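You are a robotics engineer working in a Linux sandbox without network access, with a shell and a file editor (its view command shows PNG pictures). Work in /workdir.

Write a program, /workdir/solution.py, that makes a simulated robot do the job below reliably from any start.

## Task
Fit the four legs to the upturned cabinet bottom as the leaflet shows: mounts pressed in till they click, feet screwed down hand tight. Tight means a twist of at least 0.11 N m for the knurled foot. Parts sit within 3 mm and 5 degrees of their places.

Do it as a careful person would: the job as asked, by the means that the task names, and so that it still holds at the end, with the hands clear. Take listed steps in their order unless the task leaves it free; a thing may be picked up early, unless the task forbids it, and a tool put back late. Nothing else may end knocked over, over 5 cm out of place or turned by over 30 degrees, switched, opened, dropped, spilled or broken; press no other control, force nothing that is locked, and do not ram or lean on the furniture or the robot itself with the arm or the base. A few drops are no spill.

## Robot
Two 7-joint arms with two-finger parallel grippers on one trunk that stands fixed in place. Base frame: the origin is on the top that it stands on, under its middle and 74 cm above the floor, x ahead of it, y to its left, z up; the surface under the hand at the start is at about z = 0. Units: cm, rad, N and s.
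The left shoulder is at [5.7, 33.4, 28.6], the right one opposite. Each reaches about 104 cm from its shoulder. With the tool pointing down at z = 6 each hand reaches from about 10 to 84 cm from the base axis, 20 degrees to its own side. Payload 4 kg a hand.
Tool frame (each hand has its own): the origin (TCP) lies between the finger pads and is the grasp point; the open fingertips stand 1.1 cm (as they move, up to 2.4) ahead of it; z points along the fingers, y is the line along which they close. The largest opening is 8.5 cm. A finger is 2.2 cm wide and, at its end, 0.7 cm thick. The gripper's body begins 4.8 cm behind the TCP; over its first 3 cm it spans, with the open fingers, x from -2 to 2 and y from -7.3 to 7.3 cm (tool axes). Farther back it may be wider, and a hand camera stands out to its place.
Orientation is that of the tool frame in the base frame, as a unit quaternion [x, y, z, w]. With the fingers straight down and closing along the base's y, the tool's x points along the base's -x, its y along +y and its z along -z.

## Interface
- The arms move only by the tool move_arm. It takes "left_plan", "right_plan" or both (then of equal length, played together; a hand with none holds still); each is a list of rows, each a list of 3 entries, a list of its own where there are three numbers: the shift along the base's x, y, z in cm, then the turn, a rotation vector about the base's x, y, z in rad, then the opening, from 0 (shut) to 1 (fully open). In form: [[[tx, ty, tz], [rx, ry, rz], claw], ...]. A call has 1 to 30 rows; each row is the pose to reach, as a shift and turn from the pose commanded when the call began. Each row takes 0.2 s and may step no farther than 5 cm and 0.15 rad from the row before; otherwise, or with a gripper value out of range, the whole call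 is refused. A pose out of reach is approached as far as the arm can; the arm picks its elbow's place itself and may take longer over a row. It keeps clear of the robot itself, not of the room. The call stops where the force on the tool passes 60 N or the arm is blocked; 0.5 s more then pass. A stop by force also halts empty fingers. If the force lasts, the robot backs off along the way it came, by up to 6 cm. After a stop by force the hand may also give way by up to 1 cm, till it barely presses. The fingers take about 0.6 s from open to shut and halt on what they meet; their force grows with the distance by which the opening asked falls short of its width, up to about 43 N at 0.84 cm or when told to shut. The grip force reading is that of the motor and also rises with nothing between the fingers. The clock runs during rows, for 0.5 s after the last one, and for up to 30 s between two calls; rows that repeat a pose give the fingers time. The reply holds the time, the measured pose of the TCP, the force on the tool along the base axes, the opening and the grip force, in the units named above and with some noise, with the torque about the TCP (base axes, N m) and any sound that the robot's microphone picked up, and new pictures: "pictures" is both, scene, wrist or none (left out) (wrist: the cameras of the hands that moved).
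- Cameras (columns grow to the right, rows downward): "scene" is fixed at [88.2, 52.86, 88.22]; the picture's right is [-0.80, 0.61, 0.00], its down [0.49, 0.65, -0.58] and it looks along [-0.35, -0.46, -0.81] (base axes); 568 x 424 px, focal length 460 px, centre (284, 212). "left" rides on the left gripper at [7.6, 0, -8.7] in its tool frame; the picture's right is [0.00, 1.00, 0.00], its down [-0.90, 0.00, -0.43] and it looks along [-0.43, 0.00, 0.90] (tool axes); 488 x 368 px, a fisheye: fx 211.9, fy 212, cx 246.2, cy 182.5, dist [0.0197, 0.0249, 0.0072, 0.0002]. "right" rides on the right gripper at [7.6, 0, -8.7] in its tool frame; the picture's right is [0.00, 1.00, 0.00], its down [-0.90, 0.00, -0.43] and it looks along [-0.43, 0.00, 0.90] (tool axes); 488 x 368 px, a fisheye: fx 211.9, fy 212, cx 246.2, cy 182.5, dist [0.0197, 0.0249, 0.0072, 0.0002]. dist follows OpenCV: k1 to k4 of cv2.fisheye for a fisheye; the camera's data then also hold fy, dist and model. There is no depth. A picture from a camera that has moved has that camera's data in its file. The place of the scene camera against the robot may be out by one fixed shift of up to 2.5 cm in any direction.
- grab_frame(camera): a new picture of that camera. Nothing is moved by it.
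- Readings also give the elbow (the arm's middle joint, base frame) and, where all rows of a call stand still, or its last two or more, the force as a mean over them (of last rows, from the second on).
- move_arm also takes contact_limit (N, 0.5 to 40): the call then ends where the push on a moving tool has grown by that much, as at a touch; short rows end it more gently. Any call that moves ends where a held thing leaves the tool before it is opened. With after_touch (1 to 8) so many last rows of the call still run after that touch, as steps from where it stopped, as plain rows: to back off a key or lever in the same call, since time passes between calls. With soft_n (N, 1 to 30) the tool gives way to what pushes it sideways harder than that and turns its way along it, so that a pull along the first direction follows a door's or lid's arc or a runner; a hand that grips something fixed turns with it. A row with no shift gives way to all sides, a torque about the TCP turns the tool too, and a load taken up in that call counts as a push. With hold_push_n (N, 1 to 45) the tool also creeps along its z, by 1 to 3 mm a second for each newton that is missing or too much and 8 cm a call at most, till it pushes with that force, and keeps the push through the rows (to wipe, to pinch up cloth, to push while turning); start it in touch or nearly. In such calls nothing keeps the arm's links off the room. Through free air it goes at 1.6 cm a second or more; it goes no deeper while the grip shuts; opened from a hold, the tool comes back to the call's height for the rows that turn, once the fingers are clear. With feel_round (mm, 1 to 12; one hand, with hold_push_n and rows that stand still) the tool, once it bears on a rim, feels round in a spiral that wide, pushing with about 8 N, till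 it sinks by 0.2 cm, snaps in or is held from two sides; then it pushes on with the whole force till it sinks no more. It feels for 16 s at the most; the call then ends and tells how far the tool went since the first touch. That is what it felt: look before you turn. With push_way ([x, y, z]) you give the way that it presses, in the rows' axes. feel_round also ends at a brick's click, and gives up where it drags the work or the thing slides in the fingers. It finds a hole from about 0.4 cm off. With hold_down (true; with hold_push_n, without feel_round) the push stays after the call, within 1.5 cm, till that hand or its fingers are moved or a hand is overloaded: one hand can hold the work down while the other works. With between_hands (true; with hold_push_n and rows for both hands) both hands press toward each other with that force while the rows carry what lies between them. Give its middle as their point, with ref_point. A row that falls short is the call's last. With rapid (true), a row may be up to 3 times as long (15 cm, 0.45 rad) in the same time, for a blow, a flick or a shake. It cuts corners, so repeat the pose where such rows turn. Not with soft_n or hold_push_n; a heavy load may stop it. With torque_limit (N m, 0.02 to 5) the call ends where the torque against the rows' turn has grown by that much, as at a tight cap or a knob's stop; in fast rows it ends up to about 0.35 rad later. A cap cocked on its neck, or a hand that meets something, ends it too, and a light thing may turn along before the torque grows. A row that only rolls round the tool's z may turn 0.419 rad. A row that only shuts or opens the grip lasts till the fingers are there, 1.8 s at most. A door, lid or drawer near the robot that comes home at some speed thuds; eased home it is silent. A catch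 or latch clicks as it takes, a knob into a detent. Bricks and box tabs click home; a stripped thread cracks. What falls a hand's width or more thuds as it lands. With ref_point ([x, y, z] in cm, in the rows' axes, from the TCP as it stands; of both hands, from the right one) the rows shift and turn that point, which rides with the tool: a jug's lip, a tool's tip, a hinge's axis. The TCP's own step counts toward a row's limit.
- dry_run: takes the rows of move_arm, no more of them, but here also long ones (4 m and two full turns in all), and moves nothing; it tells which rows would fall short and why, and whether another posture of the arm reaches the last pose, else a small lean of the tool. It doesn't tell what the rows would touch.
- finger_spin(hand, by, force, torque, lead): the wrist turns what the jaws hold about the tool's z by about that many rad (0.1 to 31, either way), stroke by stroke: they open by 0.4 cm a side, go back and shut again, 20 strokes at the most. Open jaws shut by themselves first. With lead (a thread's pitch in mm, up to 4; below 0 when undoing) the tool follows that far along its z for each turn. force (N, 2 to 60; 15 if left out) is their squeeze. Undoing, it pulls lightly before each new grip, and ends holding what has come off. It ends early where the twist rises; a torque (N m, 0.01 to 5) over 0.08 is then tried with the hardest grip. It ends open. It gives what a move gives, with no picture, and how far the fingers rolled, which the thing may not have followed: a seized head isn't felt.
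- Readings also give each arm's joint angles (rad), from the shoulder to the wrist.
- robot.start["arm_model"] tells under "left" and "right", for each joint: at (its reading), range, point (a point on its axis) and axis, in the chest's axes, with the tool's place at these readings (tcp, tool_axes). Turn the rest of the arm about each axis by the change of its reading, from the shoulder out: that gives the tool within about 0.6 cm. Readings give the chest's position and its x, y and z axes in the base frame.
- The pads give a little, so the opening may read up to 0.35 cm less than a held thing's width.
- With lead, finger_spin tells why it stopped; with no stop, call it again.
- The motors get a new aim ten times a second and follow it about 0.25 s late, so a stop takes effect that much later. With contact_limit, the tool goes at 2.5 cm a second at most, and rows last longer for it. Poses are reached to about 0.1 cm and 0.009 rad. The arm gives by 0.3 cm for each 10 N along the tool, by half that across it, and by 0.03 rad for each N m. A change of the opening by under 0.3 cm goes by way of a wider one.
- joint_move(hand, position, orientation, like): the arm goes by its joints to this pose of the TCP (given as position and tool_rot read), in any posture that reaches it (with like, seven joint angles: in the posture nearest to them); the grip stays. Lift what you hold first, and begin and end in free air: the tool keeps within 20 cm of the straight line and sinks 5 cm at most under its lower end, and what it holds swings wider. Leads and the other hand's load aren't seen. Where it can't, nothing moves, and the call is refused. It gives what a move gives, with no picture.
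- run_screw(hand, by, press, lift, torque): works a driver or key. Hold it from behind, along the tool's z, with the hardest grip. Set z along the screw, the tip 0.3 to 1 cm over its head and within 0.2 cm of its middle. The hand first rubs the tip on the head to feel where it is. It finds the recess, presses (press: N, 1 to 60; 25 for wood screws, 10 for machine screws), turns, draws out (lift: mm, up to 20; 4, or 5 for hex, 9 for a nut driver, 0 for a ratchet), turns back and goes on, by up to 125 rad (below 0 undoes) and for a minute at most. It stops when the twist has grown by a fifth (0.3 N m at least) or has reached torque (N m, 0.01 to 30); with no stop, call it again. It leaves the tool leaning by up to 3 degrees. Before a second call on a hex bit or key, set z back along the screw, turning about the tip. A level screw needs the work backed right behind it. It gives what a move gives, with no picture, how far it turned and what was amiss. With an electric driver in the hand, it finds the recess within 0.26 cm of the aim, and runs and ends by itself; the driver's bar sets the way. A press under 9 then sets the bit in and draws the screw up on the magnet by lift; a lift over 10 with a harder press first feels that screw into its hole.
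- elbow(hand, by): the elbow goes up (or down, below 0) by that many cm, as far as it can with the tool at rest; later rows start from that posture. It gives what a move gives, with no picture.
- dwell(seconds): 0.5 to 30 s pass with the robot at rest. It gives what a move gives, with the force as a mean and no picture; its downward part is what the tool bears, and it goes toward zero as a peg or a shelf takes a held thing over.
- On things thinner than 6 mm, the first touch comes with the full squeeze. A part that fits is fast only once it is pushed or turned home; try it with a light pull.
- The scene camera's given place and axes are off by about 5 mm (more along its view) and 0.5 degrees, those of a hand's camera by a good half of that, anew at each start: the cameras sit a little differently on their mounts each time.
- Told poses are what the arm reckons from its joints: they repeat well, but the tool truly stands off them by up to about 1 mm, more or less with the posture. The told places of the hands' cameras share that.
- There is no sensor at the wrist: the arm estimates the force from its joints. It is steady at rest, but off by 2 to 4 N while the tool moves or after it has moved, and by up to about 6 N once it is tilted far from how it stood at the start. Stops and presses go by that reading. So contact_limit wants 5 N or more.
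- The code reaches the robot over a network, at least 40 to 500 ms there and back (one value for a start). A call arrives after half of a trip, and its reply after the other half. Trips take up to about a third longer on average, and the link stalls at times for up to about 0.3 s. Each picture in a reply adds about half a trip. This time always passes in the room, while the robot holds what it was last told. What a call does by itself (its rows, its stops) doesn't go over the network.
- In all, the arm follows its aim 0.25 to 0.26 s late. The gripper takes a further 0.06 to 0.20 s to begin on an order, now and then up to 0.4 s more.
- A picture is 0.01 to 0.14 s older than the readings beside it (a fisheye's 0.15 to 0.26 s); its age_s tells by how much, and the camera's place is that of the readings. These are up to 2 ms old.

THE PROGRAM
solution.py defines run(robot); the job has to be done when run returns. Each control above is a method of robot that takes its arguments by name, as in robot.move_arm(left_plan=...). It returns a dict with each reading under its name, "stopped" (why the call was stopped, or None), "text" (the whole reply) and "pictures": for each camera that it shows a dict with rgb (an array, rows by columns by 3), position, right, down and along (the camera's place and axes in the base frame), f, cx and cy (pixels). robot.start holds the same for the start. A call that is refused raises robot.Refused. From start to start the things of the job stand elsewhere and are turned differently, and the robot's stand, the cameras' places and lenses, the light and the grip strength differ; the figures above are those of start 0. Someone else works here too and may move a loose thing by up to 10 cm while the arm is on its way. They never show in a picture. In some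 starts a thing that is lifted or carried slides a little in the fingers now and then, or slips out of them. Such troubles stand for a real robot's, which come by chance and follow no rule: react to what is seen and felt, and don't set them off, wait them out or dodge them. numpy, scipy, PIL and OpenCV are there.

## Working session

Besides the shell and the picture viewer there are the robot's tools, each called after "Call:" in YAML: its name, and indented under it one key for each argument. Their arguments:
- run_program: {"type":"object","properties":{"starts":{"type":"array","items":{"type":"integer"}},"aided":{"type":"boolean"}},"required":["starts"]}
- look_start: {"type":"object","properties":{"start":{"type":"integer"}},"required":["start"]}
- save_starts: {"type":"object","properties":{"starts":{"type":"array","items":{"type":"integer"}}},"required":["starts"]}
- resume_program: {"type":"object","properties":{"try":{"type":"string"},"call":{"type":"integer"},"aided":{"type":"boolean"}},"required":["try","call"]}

Start 0 reads:
clock: 0.0
left_position: [45.88, 29.16, 31.94]
left_tool_rot: [0.0, 1.0, 0.0, 0.001]
left_wrist_force: [0.0, 0.0, 0.0]
left_moment: [0.0, 0.0, 0.0]
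left_opening: 8.53
left_gripper_force: 0.2
left_joint angles: [-0.705, 0.457, -1.211, 1.539, 0.429, 1.442, 2.615]
left_elbow: [19.09, 45.4, 66.59]
right_position: [42.97, -16.39, 29.12]
right_tool_rot: [0.0, 1.0, 0.0, 0.0]
right_wrist_force: [0.0, 0.0, 0.0]
right_moment: [0.0, 0.0, 0.0]
right_opening: 8.53
right_gripper_force: 0.0
right_joint angles: [-0.154, 0.347, -0.789, 1.599, 0.253, 1.3, 2.468]
right_elbow: [19.59, -35.91, 68.31]
chest position: [-0.01, 0.0, 28.59]
chest axes: [[1.0, 0.0, 0.0], [0.0, 1.0, 0.0], [0.0, 0.0, 1.0]]
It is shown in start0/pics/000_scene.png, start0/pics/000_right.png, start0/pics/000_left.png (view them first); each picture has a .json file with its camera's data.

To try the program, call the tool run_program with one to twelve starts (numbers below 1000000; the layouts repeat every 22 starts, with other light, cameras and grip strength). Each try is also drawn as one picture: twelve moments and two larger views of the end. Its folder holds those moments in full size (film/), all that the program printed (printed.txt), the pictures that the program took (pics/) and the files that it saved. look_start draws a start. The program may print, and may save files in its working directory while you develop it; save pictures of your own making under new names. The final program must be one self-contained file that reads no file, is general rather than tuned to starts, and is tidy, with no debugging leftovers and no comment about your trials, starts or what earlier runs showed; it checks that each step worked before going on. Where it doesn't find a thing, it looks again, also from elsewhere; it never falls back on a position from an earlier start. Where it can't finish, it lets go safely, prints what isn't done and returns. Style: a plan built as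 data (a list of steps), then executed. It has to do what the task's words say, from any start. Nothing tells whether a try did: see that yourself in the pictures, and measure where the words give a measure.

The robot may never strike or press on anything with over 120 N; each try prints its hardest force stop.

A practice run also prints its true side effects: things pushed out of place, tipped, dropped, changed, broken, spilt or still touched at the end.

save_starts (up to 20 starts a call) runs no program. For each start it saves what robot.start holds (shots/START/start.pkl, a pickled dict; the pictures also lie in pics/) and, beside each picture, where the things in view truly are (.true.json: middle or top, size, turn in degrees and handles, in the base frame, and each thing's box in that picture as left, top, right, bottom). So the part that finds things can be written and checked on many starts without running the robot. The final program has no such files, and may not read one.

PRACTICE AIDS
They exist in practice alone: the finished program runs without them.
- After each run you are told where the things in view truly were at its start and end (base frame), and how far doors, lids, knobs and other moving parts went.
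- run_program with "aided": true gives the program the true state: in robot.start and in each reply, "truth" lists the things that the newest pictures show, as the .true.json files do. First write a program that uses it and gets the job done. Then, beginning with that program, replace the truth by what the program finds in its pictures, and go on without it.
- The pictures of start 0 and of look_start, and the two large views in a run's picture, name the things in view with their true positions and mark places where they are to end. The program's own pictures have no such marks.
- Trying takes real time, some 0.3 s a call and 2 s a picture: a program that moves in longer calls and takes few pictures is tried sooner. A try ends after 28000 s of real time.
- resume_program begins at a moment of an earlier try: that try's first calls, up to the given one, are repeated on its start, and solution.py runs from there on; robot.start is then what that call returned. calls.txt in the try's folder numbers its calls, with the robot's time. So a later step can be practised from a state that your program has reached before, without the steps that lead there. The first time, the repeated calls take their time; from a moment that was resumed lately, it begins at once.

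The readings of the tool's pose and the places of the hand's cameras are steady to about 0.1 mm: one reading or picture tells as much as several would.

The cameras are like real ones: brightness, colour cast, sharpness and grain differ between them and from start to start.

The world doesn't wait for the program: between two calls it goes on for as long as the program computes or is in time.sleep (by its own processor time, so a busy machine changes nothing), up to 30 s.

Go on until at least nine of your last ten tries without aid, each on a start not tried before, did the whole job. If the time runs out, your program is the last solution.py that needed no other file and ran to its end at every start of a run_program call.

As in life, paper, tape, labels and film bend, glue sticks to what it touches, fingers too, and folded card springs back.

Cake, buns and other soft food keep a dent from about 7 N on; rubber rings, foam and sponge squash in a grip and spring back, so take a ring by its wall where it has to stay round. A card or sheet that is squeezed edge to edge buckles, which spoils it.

```bash
cd /workdir && ls -laR . | head -50 && cat start0/pics/*.json
```

```text
.:
total 16
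drwxr-xr-x  4 agent agent 4096 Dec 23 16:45 .
drwxr-xr-x 22 root  root  4096 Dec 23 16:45 ..
drwxr-xr-x  2 agent agent 4096 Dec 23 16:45 pics
drwxr-xr-x  3 agent agent 4096 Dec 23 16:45 start0

./pics:
total 8
drwxr-xr-x 2 agent agent 4096 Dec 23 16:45 .
drwxr-xr-x 4 agent agent 4096 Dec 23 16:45 ..

./start0:
total 12
drwxr-xr-x 3 agent agent 4096 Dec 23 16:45 .
drwxr-xr-x 4 agent agent 4096 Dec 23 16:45 ..
drwxr-xr-x 2 agent agent 4096 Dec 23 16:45 pics

./start0/pics:
total 964
drwxr-xr-x 2 agent agent   4096 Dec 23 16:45 .
drwxr-xr-x 3 agent agent   4096 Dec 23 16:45 ..
-rw-r--r-- 1 agent agent    268 Jan  1  1970 000_left.json
-rw-r--r-- 1 agent agent 269574 Jan  1  1970 000_left.png
-rw-r--r-- 1 agent agent    266 Jan  1  1970 000_right.json
-rw-r--r-- 1 agent agent 261024 Jan  1  1970 000_right.png
-rw-r--r-- 1 agent agent    191 Jan  1  1970 000_scene.json
-rw-r--r-- 1 agent agent 432688 Jan  1  1970 000_scene.png
{"position": [38.12, 29.26, 40.55], "right": [0.0007, 1.0, -0.0007], "down": [0.9024, -0.0003, 0.4309], "along": [0.4309, -0.0009, -0.9024], "f": 211.9, "cx": 246.2, "cy": 182.5, "fy": 212.0, "dist": [0.0197, 0.0249, 0.0072, 0.0002], "model": "fisheye", "age_s": 0.19}{"position": [35.32, -16.4, 37.73], "right": [0.0016, 1.0, 0.0007], "down": [0.903, -0.0017, 0.4295], "along": [0.4295, -0.0001, -0.903], "f": 211.9, "cx": 246.2, "cy": 182.5, "fy": 212.0, "dist": [0.0197, 0.0249, 0.0072, 0.0002], "model": "fisheye", "age_s": 0.218}{"position": [88.2, 52.86, 88.22], "right": [-0.796, 0.6054, 0.0], "down": [0.4928, 0.6479, -0.5808], "along": [-0.3516, -0.4623, -0.814], "f": 459.6, "cx": 284.0, "cy": 212.0, "age_s": 0.11}
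```

View /workdir/start0/pics/000_scene.png

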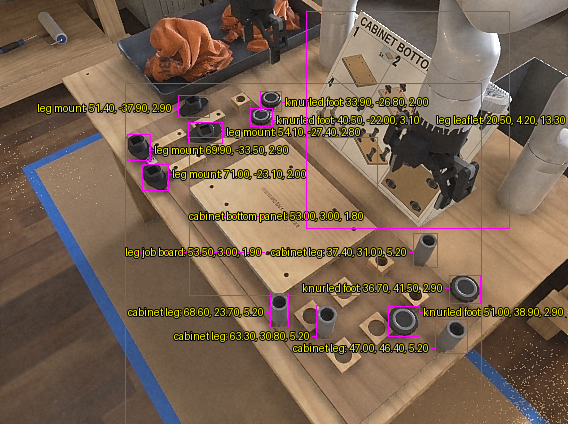

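View /workdir/start0/pics/000_right.png

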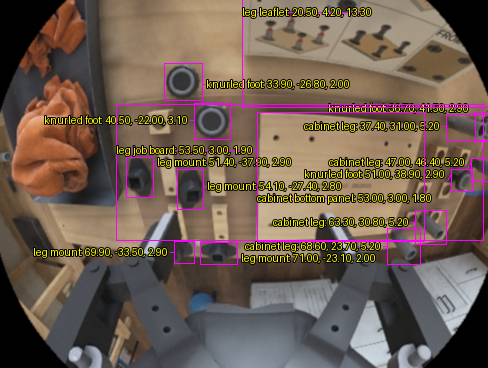

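View /workdir/start0/pics/000_left.png

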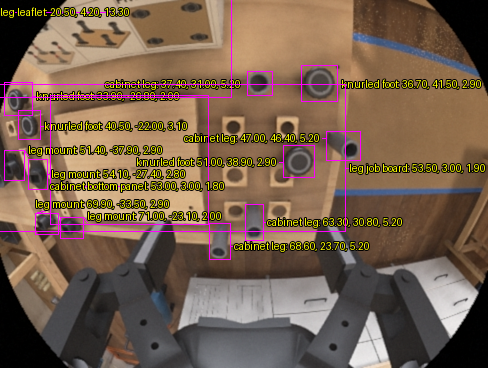

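Call:
save_starts:
  starts: [0,1,2,3,4,5,6,7,8,9,10,11,12,13,14,15,16,17,18,19]

```text
shots/0: start.pkl, pics/000_scene.true.json, pics/000_right.true.json, pics/000_left.true.json
shots/1: start.pkl, pics/000_scene.true.json, pics/000_right.true.json, pics/000_left.true.json
shots/2: start.pkl, pics/000_scene.true.json, pics/000_right.true.json, pics/000_left.true.json
shots/3: start.pkl, pics/000_scene.true.json, pics/000_right.true.json, pics/000_left.true.json
shots/4: start.pkl, pics/000_scene.true.json, pics/000_right.true.json, pics/000_left.true.json
shots/5: start.pkl, pics/000_scene.true.json, pics/000_right.true.json, pics/000_left.true.json
shots/6: start.pkl, pics/000_scene.true.json, pics/000_right.true.json, pics/000_left.true.json
shots/7: start.pkl, pics/000_scene.true.json, pics/000_right.true.json, pics/000_left.true.json
shots/8: start.pkl, pics/000_scene.true.json, pics/000_right.true.json, pics/000_left.true.json
shots/9: start.pkl, pics/000_scene.true.json, pics/000_right.true.json, pics/000_left.true.json
shots/10: start.pkl, pics/000_scene.true.json, pics/000_right.true.json, pics/000_left.true.json
shots/11: start.pkl, pics/000_scene.true.json, pics/000_right.true.json, pics/000_left.true.json
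shots/12: start.pkl, pics/000_scene.true.json, pics/000_right.true.json, pics/000_left.true.json
shots/13: start.pkl, pics/000_scene.true.json, pics/000_right.true.json, pics/000_left.true.json
shots/14: start.pkl, pics/000_scene.true.json, pics/000_right.true.json, pics/000_left.true.json
shots/15: start.pkl, pics/000_scene.true.json, pics/000_right.true.json, pics/000_left.true.json
shots/16: start.pkl, pics/000_scene.true.json, pics/000_right.true.json, pics/000_left.true.json
shots/17: start.pkl, pics/000_scene.true.json, pics/000_right.true.json, pics/000_left.true.json
shots/18: start.pkl, pics/000_scene.true.json, pics/000_right.true.json, pics/000_left.true.json
shots/19: start.pkl, pics/000_scene.true.json, pics/000_right.true.json, pics/000_left.true.json
```

```bash
cd /workdir && ls -R shots | head -40; nproc; free -g; python3 -c "import cv2, scipy, numpy; print(cv2.__version__, scipy.__version__, numpy.__version__)"; pip list 2>/dev/null
```

```text
shots:
0
1
10
11
12
13
14
15
16
17
18
19
2
3
4
5
6
7
8
9

shots/0:
pics
start.pkl

shots/0/pics:
000_left.json
000_left.png
000_left.true.json
000_right.json
000_right.png
000_right.true.json
000_scene.json
000_scene.png
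000_scene.true.json

shots/1:
pics
start.pkl
2
               total        used        free      shared  buff/cache   available
Mem:               3           0           3           0           0           3
Swap:              0           0           0
4.12.0 1.16.1 2.3.5
```

```bash
cd /workdir && python3 -c "
import json,pickle
t=json.load(open('shots/0/pics/000_scene.true.json'))
print(json.dumps(t,indent=0)[:100])
for o in (t if isinstance(t,list) else t.values()): print(o)
s=pickle.load(open('shots/0/start.pkl','rb'))
for k,v in s.items():
    if k!='pictures': print(k, v)
print({k:{kk:(vv if kk!='rgb' else vv.shape) for kk,vv in v.items()} for k,v in s['pictures'].items()})
"; python3 --version; which gcc g++ cc; python3 -c "import torch" ; python3 -c "import matplotlib"; python3 -c "import sklearn"; python3 -c "import mujoco"
```

```text
{
"time_s": 0.0,
"things": [
{
"name": "cabinet leg",
"centre": [
37.4,
31.0,
5.2
],
"size": [
3.4,

0.0
[{'name': 'cabinet leg', 'centre': [37.4, 31.0, 5.2], 'size': [3.4, 3.4, 8.5], 'yaw': 36.0, 'tilt': 0, 'foot_top_z': [0.9, 9.4], 'box': [413, 233, 437, 267]}, {'name': 'cabinet leg', 'centre': [63.3, 30.8, 5.2], 'size': [3.4, 3.4, 8.5], 'yaw': 87.0, 'tilt': 0, 'foot_top_z': [0.9, 9.4], 'box': [316, 305, 337, 339]}, {'name': 'cabinet leg', 'centre': [68.6, 23.7, 5.2], 'size': [3.4, 3.4, 8.5], 'yaw': 92.0, 'tilt': 0, 'foot_top_z': [0.9, 9.4], 'box': [270, 293, 288, 327]}, {'name': 'cabinet leg', 'centre': [47.0, 46.4, 5.2], 'size': [3.4, 3.4, 8.5], 'yaw': 87.0, 'tilt': 0, 'foot_top_z': [0.9, 9.4], 'box': [435, 319, 467, 353]}, {'name': 'leg mount', 'centre': [71.0, -23.1, 2.0], 'size': [8.6, 5.0, 3.9], 'yaw': -89.0, 'tilt': 0, 'foot_top_z': [0.0, 3.9], 'box': [142, 164, 168, 190]}, {'name': 'leg mount', 'centre': [69.9, -33.5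, 2.9], 'size': [8.6, 5.0, 3.9], 'yaw': 85.0, 'tilt': 0, 'foot_top_z': [0.9, 4.8], 'box': [127, 134, 150, 160]}, {'name': 'leg mount', 'centre': [54.1, -27.4, 2.8], 'size': [8.6, 5.0, 3.9], 'yaw': -12.0, 'tilt': 29, 'foot_top_z': [-0.1, 5.7], 'box': [188, 122, 222, 143]}, {'name': 'leg mount', 'centre': [51.4, -37.9, 2.9], 'size': [8.6, 5.0, 3.9], 'yaw': 1.0, 'tilt': 0, 'foot_top_z': [0.9, 4.8], 'box': [178, 95, 209, 117]}, {'name': 'knurled foot', 'centre': [40.5, -22.0, 3.1], 'size': [5.4, 5.4, 4.0], 'yaw': 90.0, 'tilt': 0, 'foot_top_z': [1.1, 5.1], 'box': [250, 108, 272, 126]}, {'name': 'knurled foot', 'centre': [33.9, -26.8, 2.0], 'size': [5.4, 5.4, 4.0], 'yaw': 0.0, 'tilt': 0, 'foot_top_z': [0.0, 4.0], 'box': [260, 91, 281, 111]}, {'name': 'knurled foot', 'centre': [51.0, 38.9, 2.9], 'size': [5.4, 5.4, 4.0], 'yaw': -39.0, 'tilt': 0, 'foot_top_z': [0.9, 4.9], 'box': [388, 306, 419, 336]}, {'name': 'knurled foot', 'centre': [36.7, 41.5, 2.9], 'size': [5.4, 5.4, 4.0], 'yaw': -62.0, 'tilt': 0, 'foot_top_z': [0.9, 4.9], 'box': [449, 275, 480, 303]}, {'name': 'cabinet bottom panel', 'centre': [53.0, 3.0, 1.8], 'size': [34.4, 27.0, 1.8], 'yaw': 90.0, 'tilt': 0, 'foot_top_z': [0.9, 2.7], 'box': [189, 137, 377, 295]}, {'name': 'leg job board', 'centre': [53.5, 3.0, 1.9], 'size': [88.0, 34.0, 3.7], 'yaw': 90.0, 'tilt': 0, 'foot_top_z': [0.0, 3.7], 'box': [125, 83, 481, 424]}, {'name': 'leg leaflet', 'centre': [20.5, 4.2, 13.3], 'size': [42.0, 19.3, 26.5], 'yaw': 89.0, 'tilt': 0, 'foot_top_z': [0.0, 26.5], 'box': [306, 11, 509, 228]}]
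stopped None
text clock: 0.0
left_position: [45.88, 29.16, 31.94]
left_tool_rot: [0.0, 1.0, 0.0, 0.001]
left_wrist_force: [0.0, 0.0, 0.0]
left_moment: [0.0, 0.0, 0.0]
left_opening: 8.53
left_gripper_force: 0.2
left_joint angles: [-0.705, 0.457, -1.211, 1.539, 0.429, 1.442, 2.615]
left_elbow: [19.09, 45.4, 66.59]
right_position: [42.97, -16.39, 29.12]
right_tool_rot: [0.0, 1.0, 0.0, 0.0]
right_wrist_force: [0.0, 0.0, 0.0]
right_moment: [0.0, 0.0, 0.0]
right_opening: 8.53
right_gripper_force: 0.0
right_joint angles: [-0.154, 0.347, -0.789, 1.599, 0.253, 1.3, 2.468]
right_elbow: [19.59, -35.91, 68.31]
chest position: [-0.01, 0.0, 28.59]
chest axes: [[1.0, 0.0, 0.0], [0.0, 1.0, 0.0], [0.0, 0.0, 1.0]]
clock 0.0
left_position [45.88, 29.16, 31.94]
left_tool_rot [0.0, 1.0, 0.0, 0.001]
left_wrist_force [0.0, 0.0, 0.0]
left_moment [0.0, 0.0, 0.0]
left_opening 8.53
left_gripper_force 0.2
left_joint angles [-0.705, 0.457, -1.211, 1.539, 0.429, 1.442, 2.615]
left_elbow [19.09, 45.4, 66.59]
right_position [42.97, -16.39, 29.12]
right_tool_rot [0.0, 1.0, 0.0, 0.0]
right_wrist_force [0.0, 0.0, 0.0]
right_moment [0.0, 0.0, 0.0]
right_opening 8.53
right_gripper_force 0.0
right_joint angles [-0.154, 0.347, -0.789, 1.599, 0.253, 1.3, 2.468]
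right_elbow [19.59, -35.91, 68.31]
chest position [-0.01, 0.0, 28.59]
chest axes [[1.0, 0.0, 0.0], [0.0, 1.0, 0.0], [0.0, 0.0, 1.0]]
arm_model {'left': {'at': [-0.70511, 0.45728, -1.21108, 1.53851, 0.43005, 1.44182, 2.61415], 'range': [[-3.05433, 3.05433], [-2.19911, 2.19911], [-3.05433, 3.05433], [0.03491, 2.53073], [-3.05433, 3.05433], [-2.04204, 2.04204], [-3.05433, 3.05433]], 'point': [[6.0, 33.0, -12.83], [5.65, 33.41, 0.0], [12.31, 39.91, 18.88], [19.12, 45.42, 38.02], [36.73, 34.51, 35.65], [45.81, 29.21, 34.31], [45.84, 29.18, 17.57]], 'axis': [[0.0, 0.0, -1.0], [-0.6481, 0.7615, 0.0], [0.3362, 0.2861, 0.8973], [0.4114, 0.8124, -0.4132], [0.8576, -0.4986, -0.1264], [0.5027, 0.8645, 0.0004], [0.0022, -0.0008, -1.0]], 'slides': [False, False, False, False, False, False, False], 'tcp': [45.87, 29.17, 3.36], 'tool_axes': [[-1.0, -0.0007, -0.0022], [-0.0007, 1.0, -0.0008], [0.0022, -0.0008, -1.0]]}, 'right': {'at': [-0.15411, 0.34784, -0.78959, 1.59872, 0.25377, 1.30044, 2.4679], 'range': [[-3.05433, 3.05433], [-2.19911, 2.19911], [-3.05433, 3.05433], [0.03491, 2.53073], [-3.05433, 3.05433], [-2.04204, 2.04204], [-3.05433, 3.05433]], 'point': [[6.0, -33.0, -12.83], [5.92, -33.53, 0.0], [12.91, -35.26, 19.78], [19.64, -35.85, 39.71], [34.99, -22.81, 34.32], [42.96, -16.43, 31.5], [42.96, -16.41, 14.75]], 'axis': [[0.0, 0.0, 1.0], [0.1536, 0.9881, 0.0], [-0.3369, 0.0524, -0.9401], [-0.5515, 0.7983, 0.2421], [-0.7534, -0.6013, 0.2663], [-0.6238, 0.7816, 0.0001], [-0.0006, -0.0006, 1.0]], 'slides': [False, False, False, False, False, False, False], 'tcp': [42.97, -16.4, 0.55], 'tool_axes': [[-1.0, 0.0001, -0.0006], [0.0001, 1.0, 0.0006], [0.0006, 0.0006, -1.0]]}}
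{'scene': {'position': array([88.2 , 52.86, 88.22]), 'right': array([-0.796 ,  0.6054,  0.    ]), 'down': array([ 0.4928,  0.6479, -0.5808]), 'along': array([-0.3516, -0.4623, -0.814 ]), 'f': 459.6, 'cx': 284.0, 'cy': 212.0, 'age_s': 0.11, 'rgb': (424, 568, 3)}, 'right': {'position': array([ 35.32, -16.4 ,  37.73]), 'right': array([1.6e-03, 1.0e+00, 7.0e-04]), 'down': array([ 0.903 , -0.0017,  0.4295]), 'along': array([ 4.295e-01, -1.000e-04, -9.030e-01]), 'f': 211.9, 'cx': 246.2, 'cy': 182.5, 'fy': 212.0, 'dist': array([0.0197, 0.0249, 0.0072, 0.0002]), 'model': 'fisheye', 'age_s': 0.218, 'rgb': (368, 488, 3)}, 'left': {'position': array([38.12, 29.26, 40.55]), 'right': array([ 7.e-04,  1.e+00, -7.e-04]), 'down': array([ 9.024e-01, -3.000e-04,  4.309e-01]), 'along': array([ 4.309e-01, -9.000e-04, -9.024e-01]), 'f': 211.9, 'cx': 246.2, 'cy': 182.5, 'fy': 212.0, 'dist': array([0.0197, 0.0249, 0.0072, 0.0002]), 'model': 'fisheye', 'age_s': 0.19, 'rgb': (368, 488, 3)}}
Python 3.13.15which: no gcc in (/usr/local/sbin:/usr/local/bin:/usr/sbin:/usr/bin:/sbin:/bin)
which: no g++ in (/usr/local/sbin:/usr/local/bin:/usr/sbin:/usr/bin:/sbin:/bin)
which: no cc in (/usr/local/sbin:/usr/local/bin:/usr/sbin:/usr/bin:/sbin:/bin)
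Traceback (most recent call last):
  File "<string>", line 1, in <module>
    import torch
ModuleNotFoundError: No module named 'torch'
Traceback (most recent call last):
  File "<string>", line 1, in <module>
    import matplotlib
ModuleNotFoundError: No module named 'matplotlib'
Traceback (most recent call last):
  File "<string>", line 1, in <module>
    import sklearn
ModuleNotFoundError: No module named 'sklearn'
```

```bash
cd /workdir && mkdir -p v && python3 -c "
from PIL import Image
im=Image.open('shots/0/pics/000_scene.png'); im.resize((im.width*3,im.height*3),Image.LANCZOS).save('v/a.png')
"
```

```text
(no output)
```

View /workdir/v/a.png

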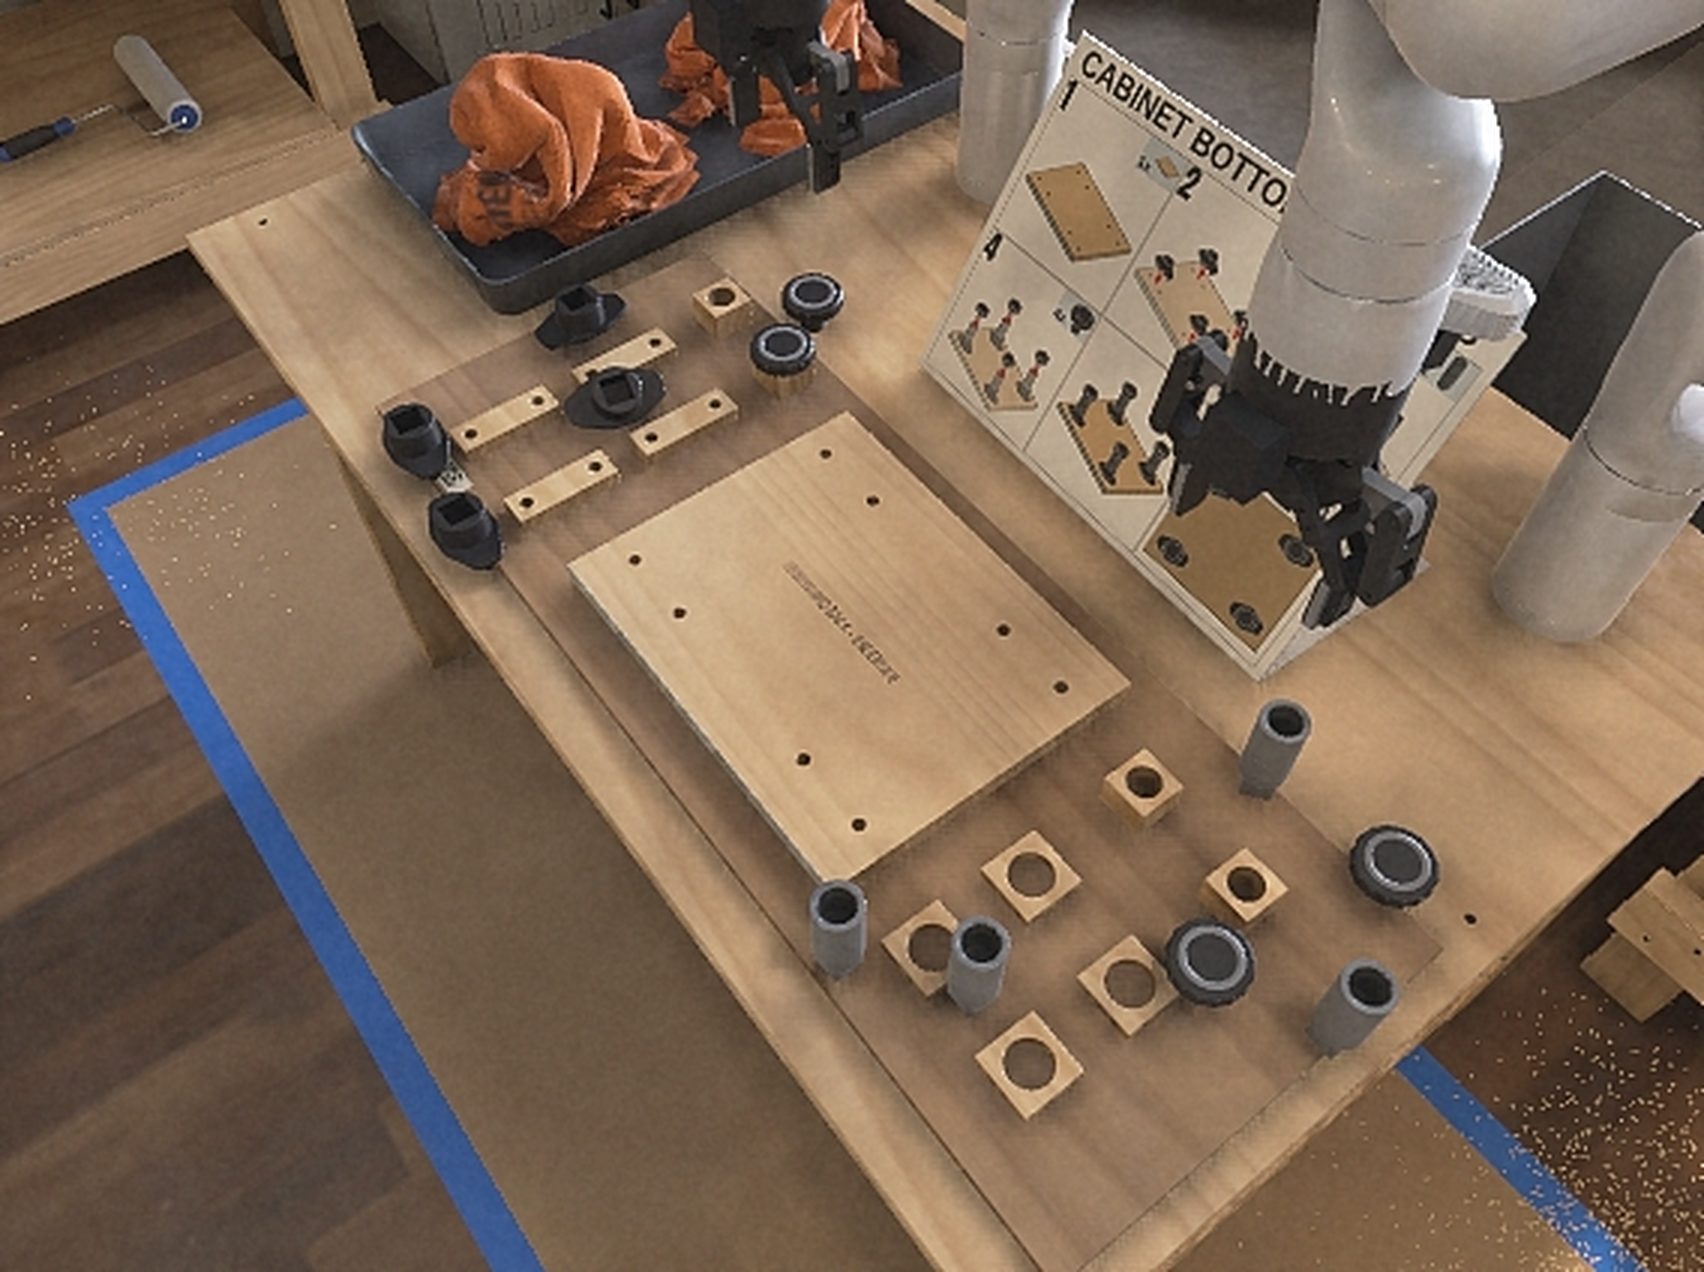

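```bash
cd /workdir && python3 -c "
from PIL import Image
for k in range(0,20,6):
    W=Image.new('RGB',(568*3,424*2))
    for i in range(6):
        if k+i<20: W.paste(Image.open(f'shots/{k+i}/pics/000_scene.png'),((i%3)*568,(i//3)*424))
    W.save(f'v/m{k}.png')
"
python3 -c "
import json,pickle
for s in range(20):
    print('START',s)
    st=pickle.load(open(f'shots/{s}/start.pkl','rb'))
    print(st['left_position'],st['right_position'],st['chest position'],st['pictures']['scene']['position'])
    seen={}
    for c in ['scene','left','right']:
        t=json.load(open(f'shots/{s}/pics/000_{c}.true.json'))
        for o in t['things']: seen[(o['name'],tuple(o['centre']))]=o
    for k in sorted(seen):
        o=seen[k]; print('  ',o['name'],o['centre'],o['size'],o['yaw'],o['tilt'],o['foot_top_z'])
" > truths.txt; head -120 truths.txt
```

```text
START 0
[45.88, 29.16, 31.94] [42.97, -16.39, 29.12] [-0.01, 0.0, 28.59] [88.2  52.86 88.22]
   cabinet bottom panel [53.0, 3.0, 1.8] [34.4, 27.0, 1.8] 90.0 0 [0.9, 2.7]
   cabinet leg [37.4, 31.0, 5.2] [3.4, 3.4, 8.5] 36.0 0 [0.9, 9.4]
   cabinet leg [47.0, 46.4, 5.2] [3.4, 3.4, 8.5] 87.0 0 [0.9, 9.4]
   cabinet leg [63.3, 30.8, 5.2] [3.4, 3.4, 8.5] 87.0 0 [0.9, 9.4]
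   cabinet leg [68.6, 23.7, 5.2] [3.4, 3.4, 8.5] 92.0 0 [0.9, 9.4]
   knurled foot [33.9, -26.8, 2.0] [5.4, 5.4, 4.0] 0.0 0 [0.0, 4.0]
   knurled foot [36.7, 41.5, 2.9] [5.4, 5.4, 4.0] -62.0 0 [0.9, 4.9]
   knurled foot [40.5, -22.0, 3.1] [5.4, 5.4, 4.0] 90.0 0 [1.1, 5.1]
   knurled foot [51.0, 38.9, 2.9] [5.4, 5.4, 4.0] -39.0 0 [0.9, 4.9]
   leg job board [53.5, 3.0, 1.9] [88.0, 34.0, 3.7] 90.0 0 [0.0, 3.7]
   leg leaflet [20.5, 4.2, 13.3] [42.0, 19.3, 26.5] 89.0 0 [0.0, 26.5]
   leg mount [51.4, -37.9, 2.9] [8.6, 5.0, 3.9] 1.0 0 [0.9, 4.8]
   leg mount [54.1, -27.4, 2.8] [8.6, 5.0, 3.9] -12.0 29 [-0.1, 5.7]
   leg mount [69.9, -33.5, 2.9] [8.6, 5.0, 3.9] 85.0 0 [0.9, 4.8]
   leg mount [71.0, -23.1, 2.0] [8.6, 5.0, 3.9] -89.0 0 [0.0, 3.9]
START 1
[44.98, 9.61, 31.81] [48.57, -24.52, 25.44] [0.0, -0.0, 28.58] [104.1   54.98  79.55]
   cabinet bottom panel [53.0, -2.0, 1.8] [34.4, 27.0, 1.8] 90.0 0 [0.9, 2.7]
   cabinet leg [32.8, 24.8, 4.3] [3.4, 3.4, 8.5] 70.0 0 [0.0, 8.5]
   cabinet leg [44.4, 38.6, 5.2] [3.4, 3.4, 8.5] 121.0 0 [0.9, 9.4]
   cabinet leg [55.6, 40.4, 5.2] [3.4, 3.4, 8.5] -74.0 0 [0.9, 9.4]
   cabinet leg [72.8, 4.8, 4.3] [3.4, 3.4, 8.5] 17.0 0 [0.0, 8.5]Traceback (most recent call last):
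  File "<string>", line 12, in <module>
    o=seen[k]; print('  ',o['name'],o['centre'],o['size'],o['yaw'],o['tilt'],o['foot_top_z'])
                                                ~^^^^^^^^
KeyError: 'size'
```

View /workdir/v/m0.png

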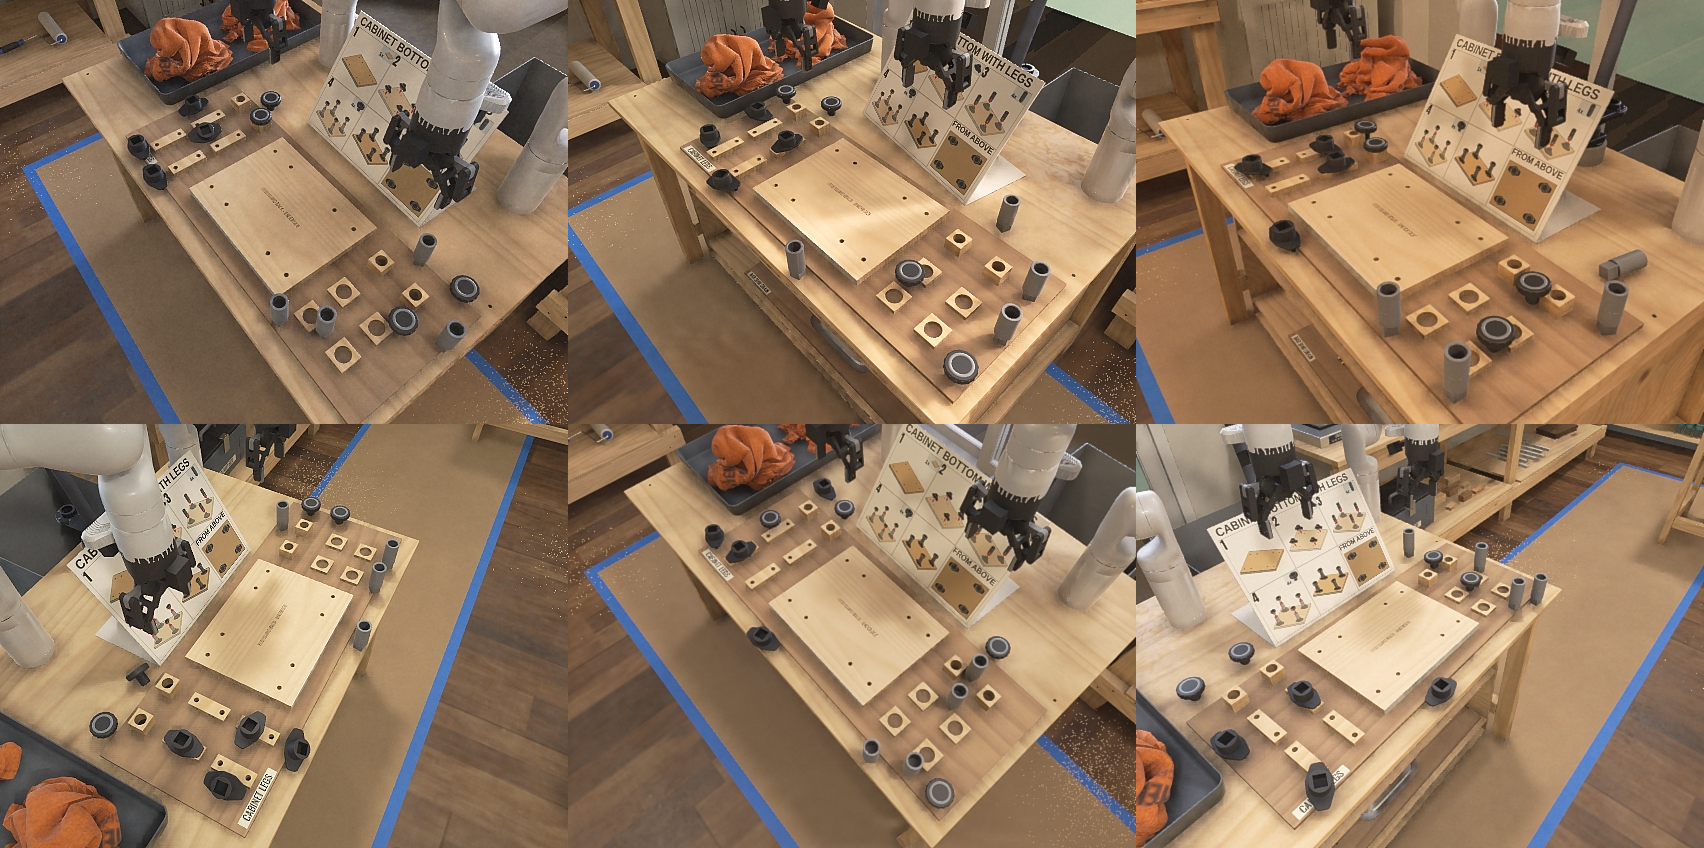

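View /workdir/v/m6.png

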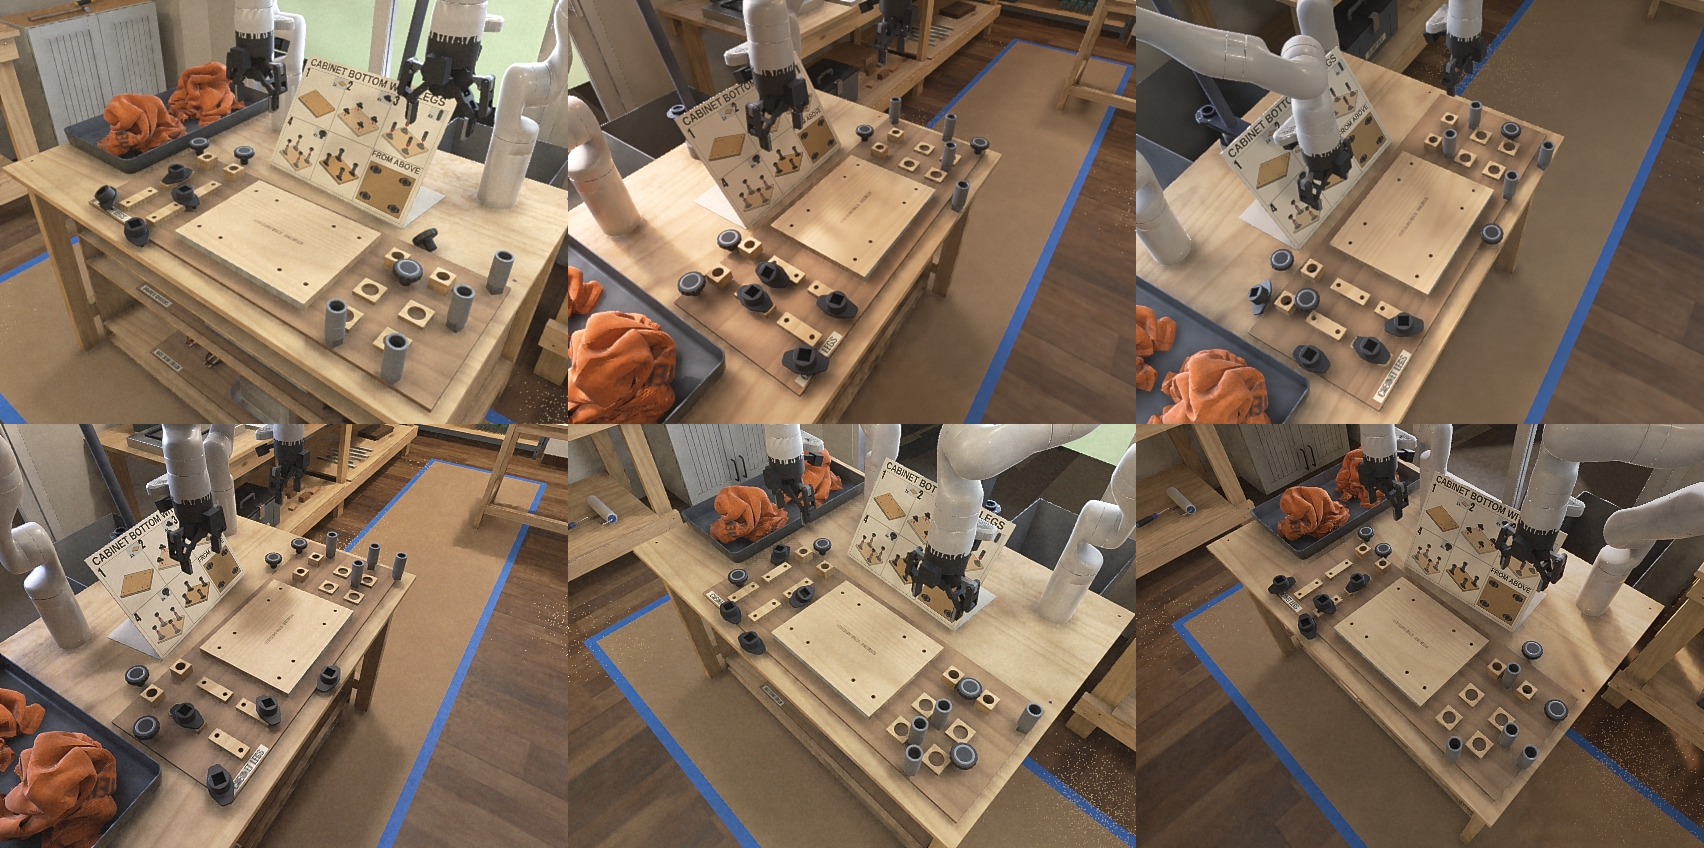

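View /workdir/v/m12.png

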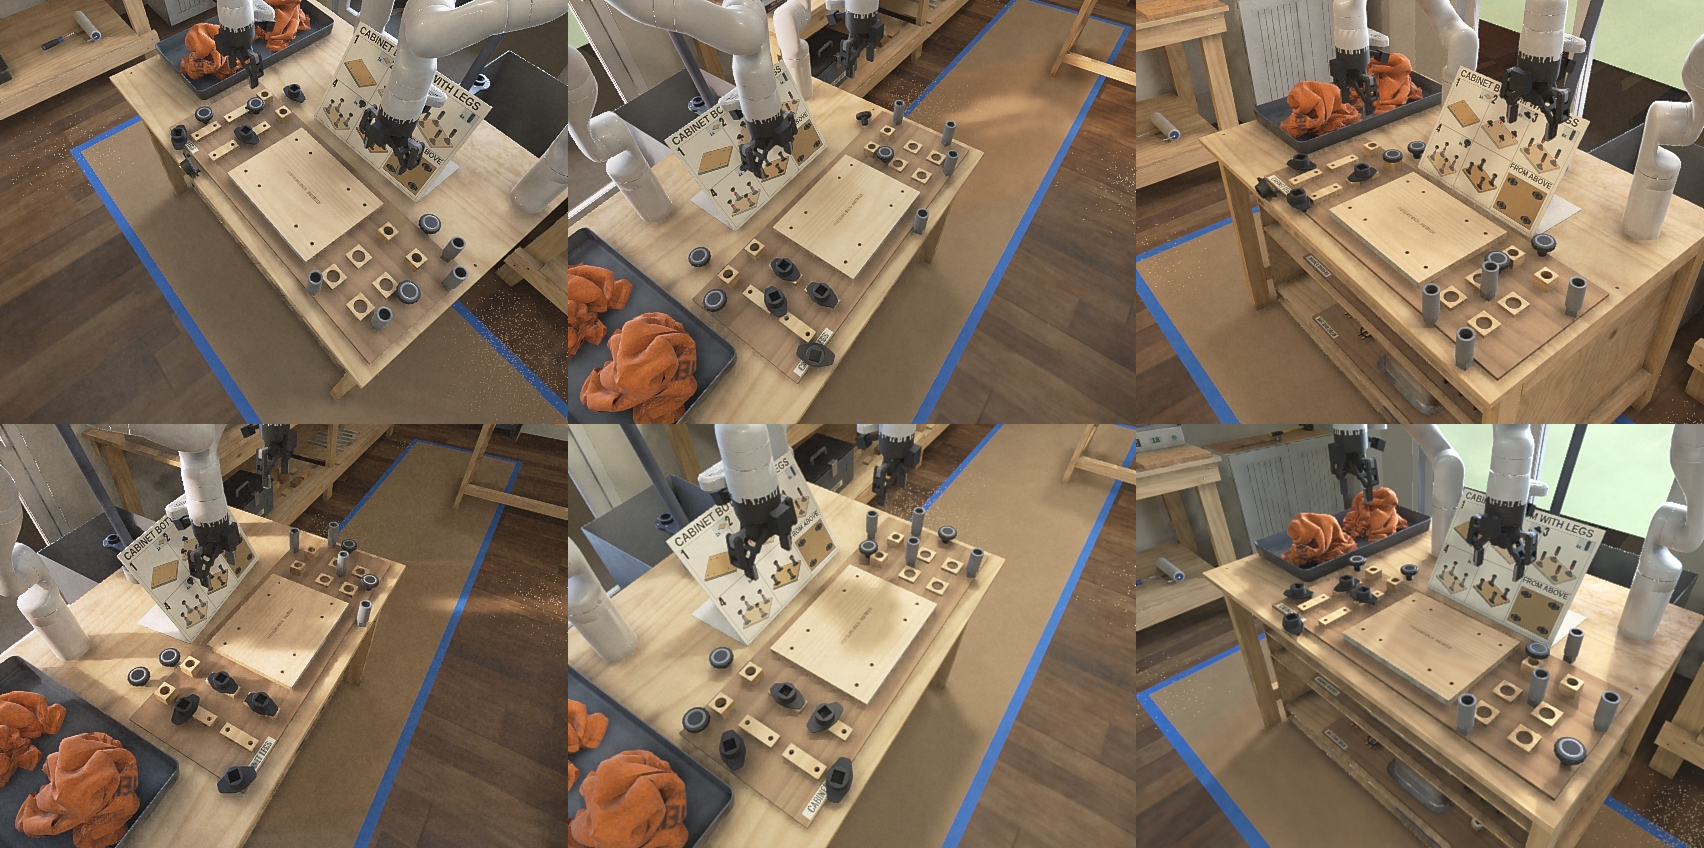

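Call:
save_starts:
  starts: [20,21,22,23,24,25,44,45]

```text
shots/20: start.pkl, pics/000_scene.true.json, pics/000_right.true.json, pics/000_left.true.json
shots/21: start.pkl, pics/000_scene.true.json, pics/000_right.true.json, pics/000_left.true.json
shots/22: start.pkl, pics/000_scene.true.json, pics/000_right.true.json, pics/000_left.true.json
shots/23: start.pkl, pics/000_scene.true.json, pics/000_right.true.json, pics/000_left.true.json
shots/24: start.pkl, pics/000_scene.true.json, pics/000_right.true.json, pics/000_left.true.json
shots/25: start.pkl, pics/000_scene.true.json, pics/000_right.true.json, pics/000_left.true.json
shots/44: start.pkl, pics/000_scene.true.json, pics/000_right.true.json, pics/000_left.true.json
shots/45: start.pkl, pics/000_scene.true.json, pics/000_right.true.json, pics/000_left.true.json
```

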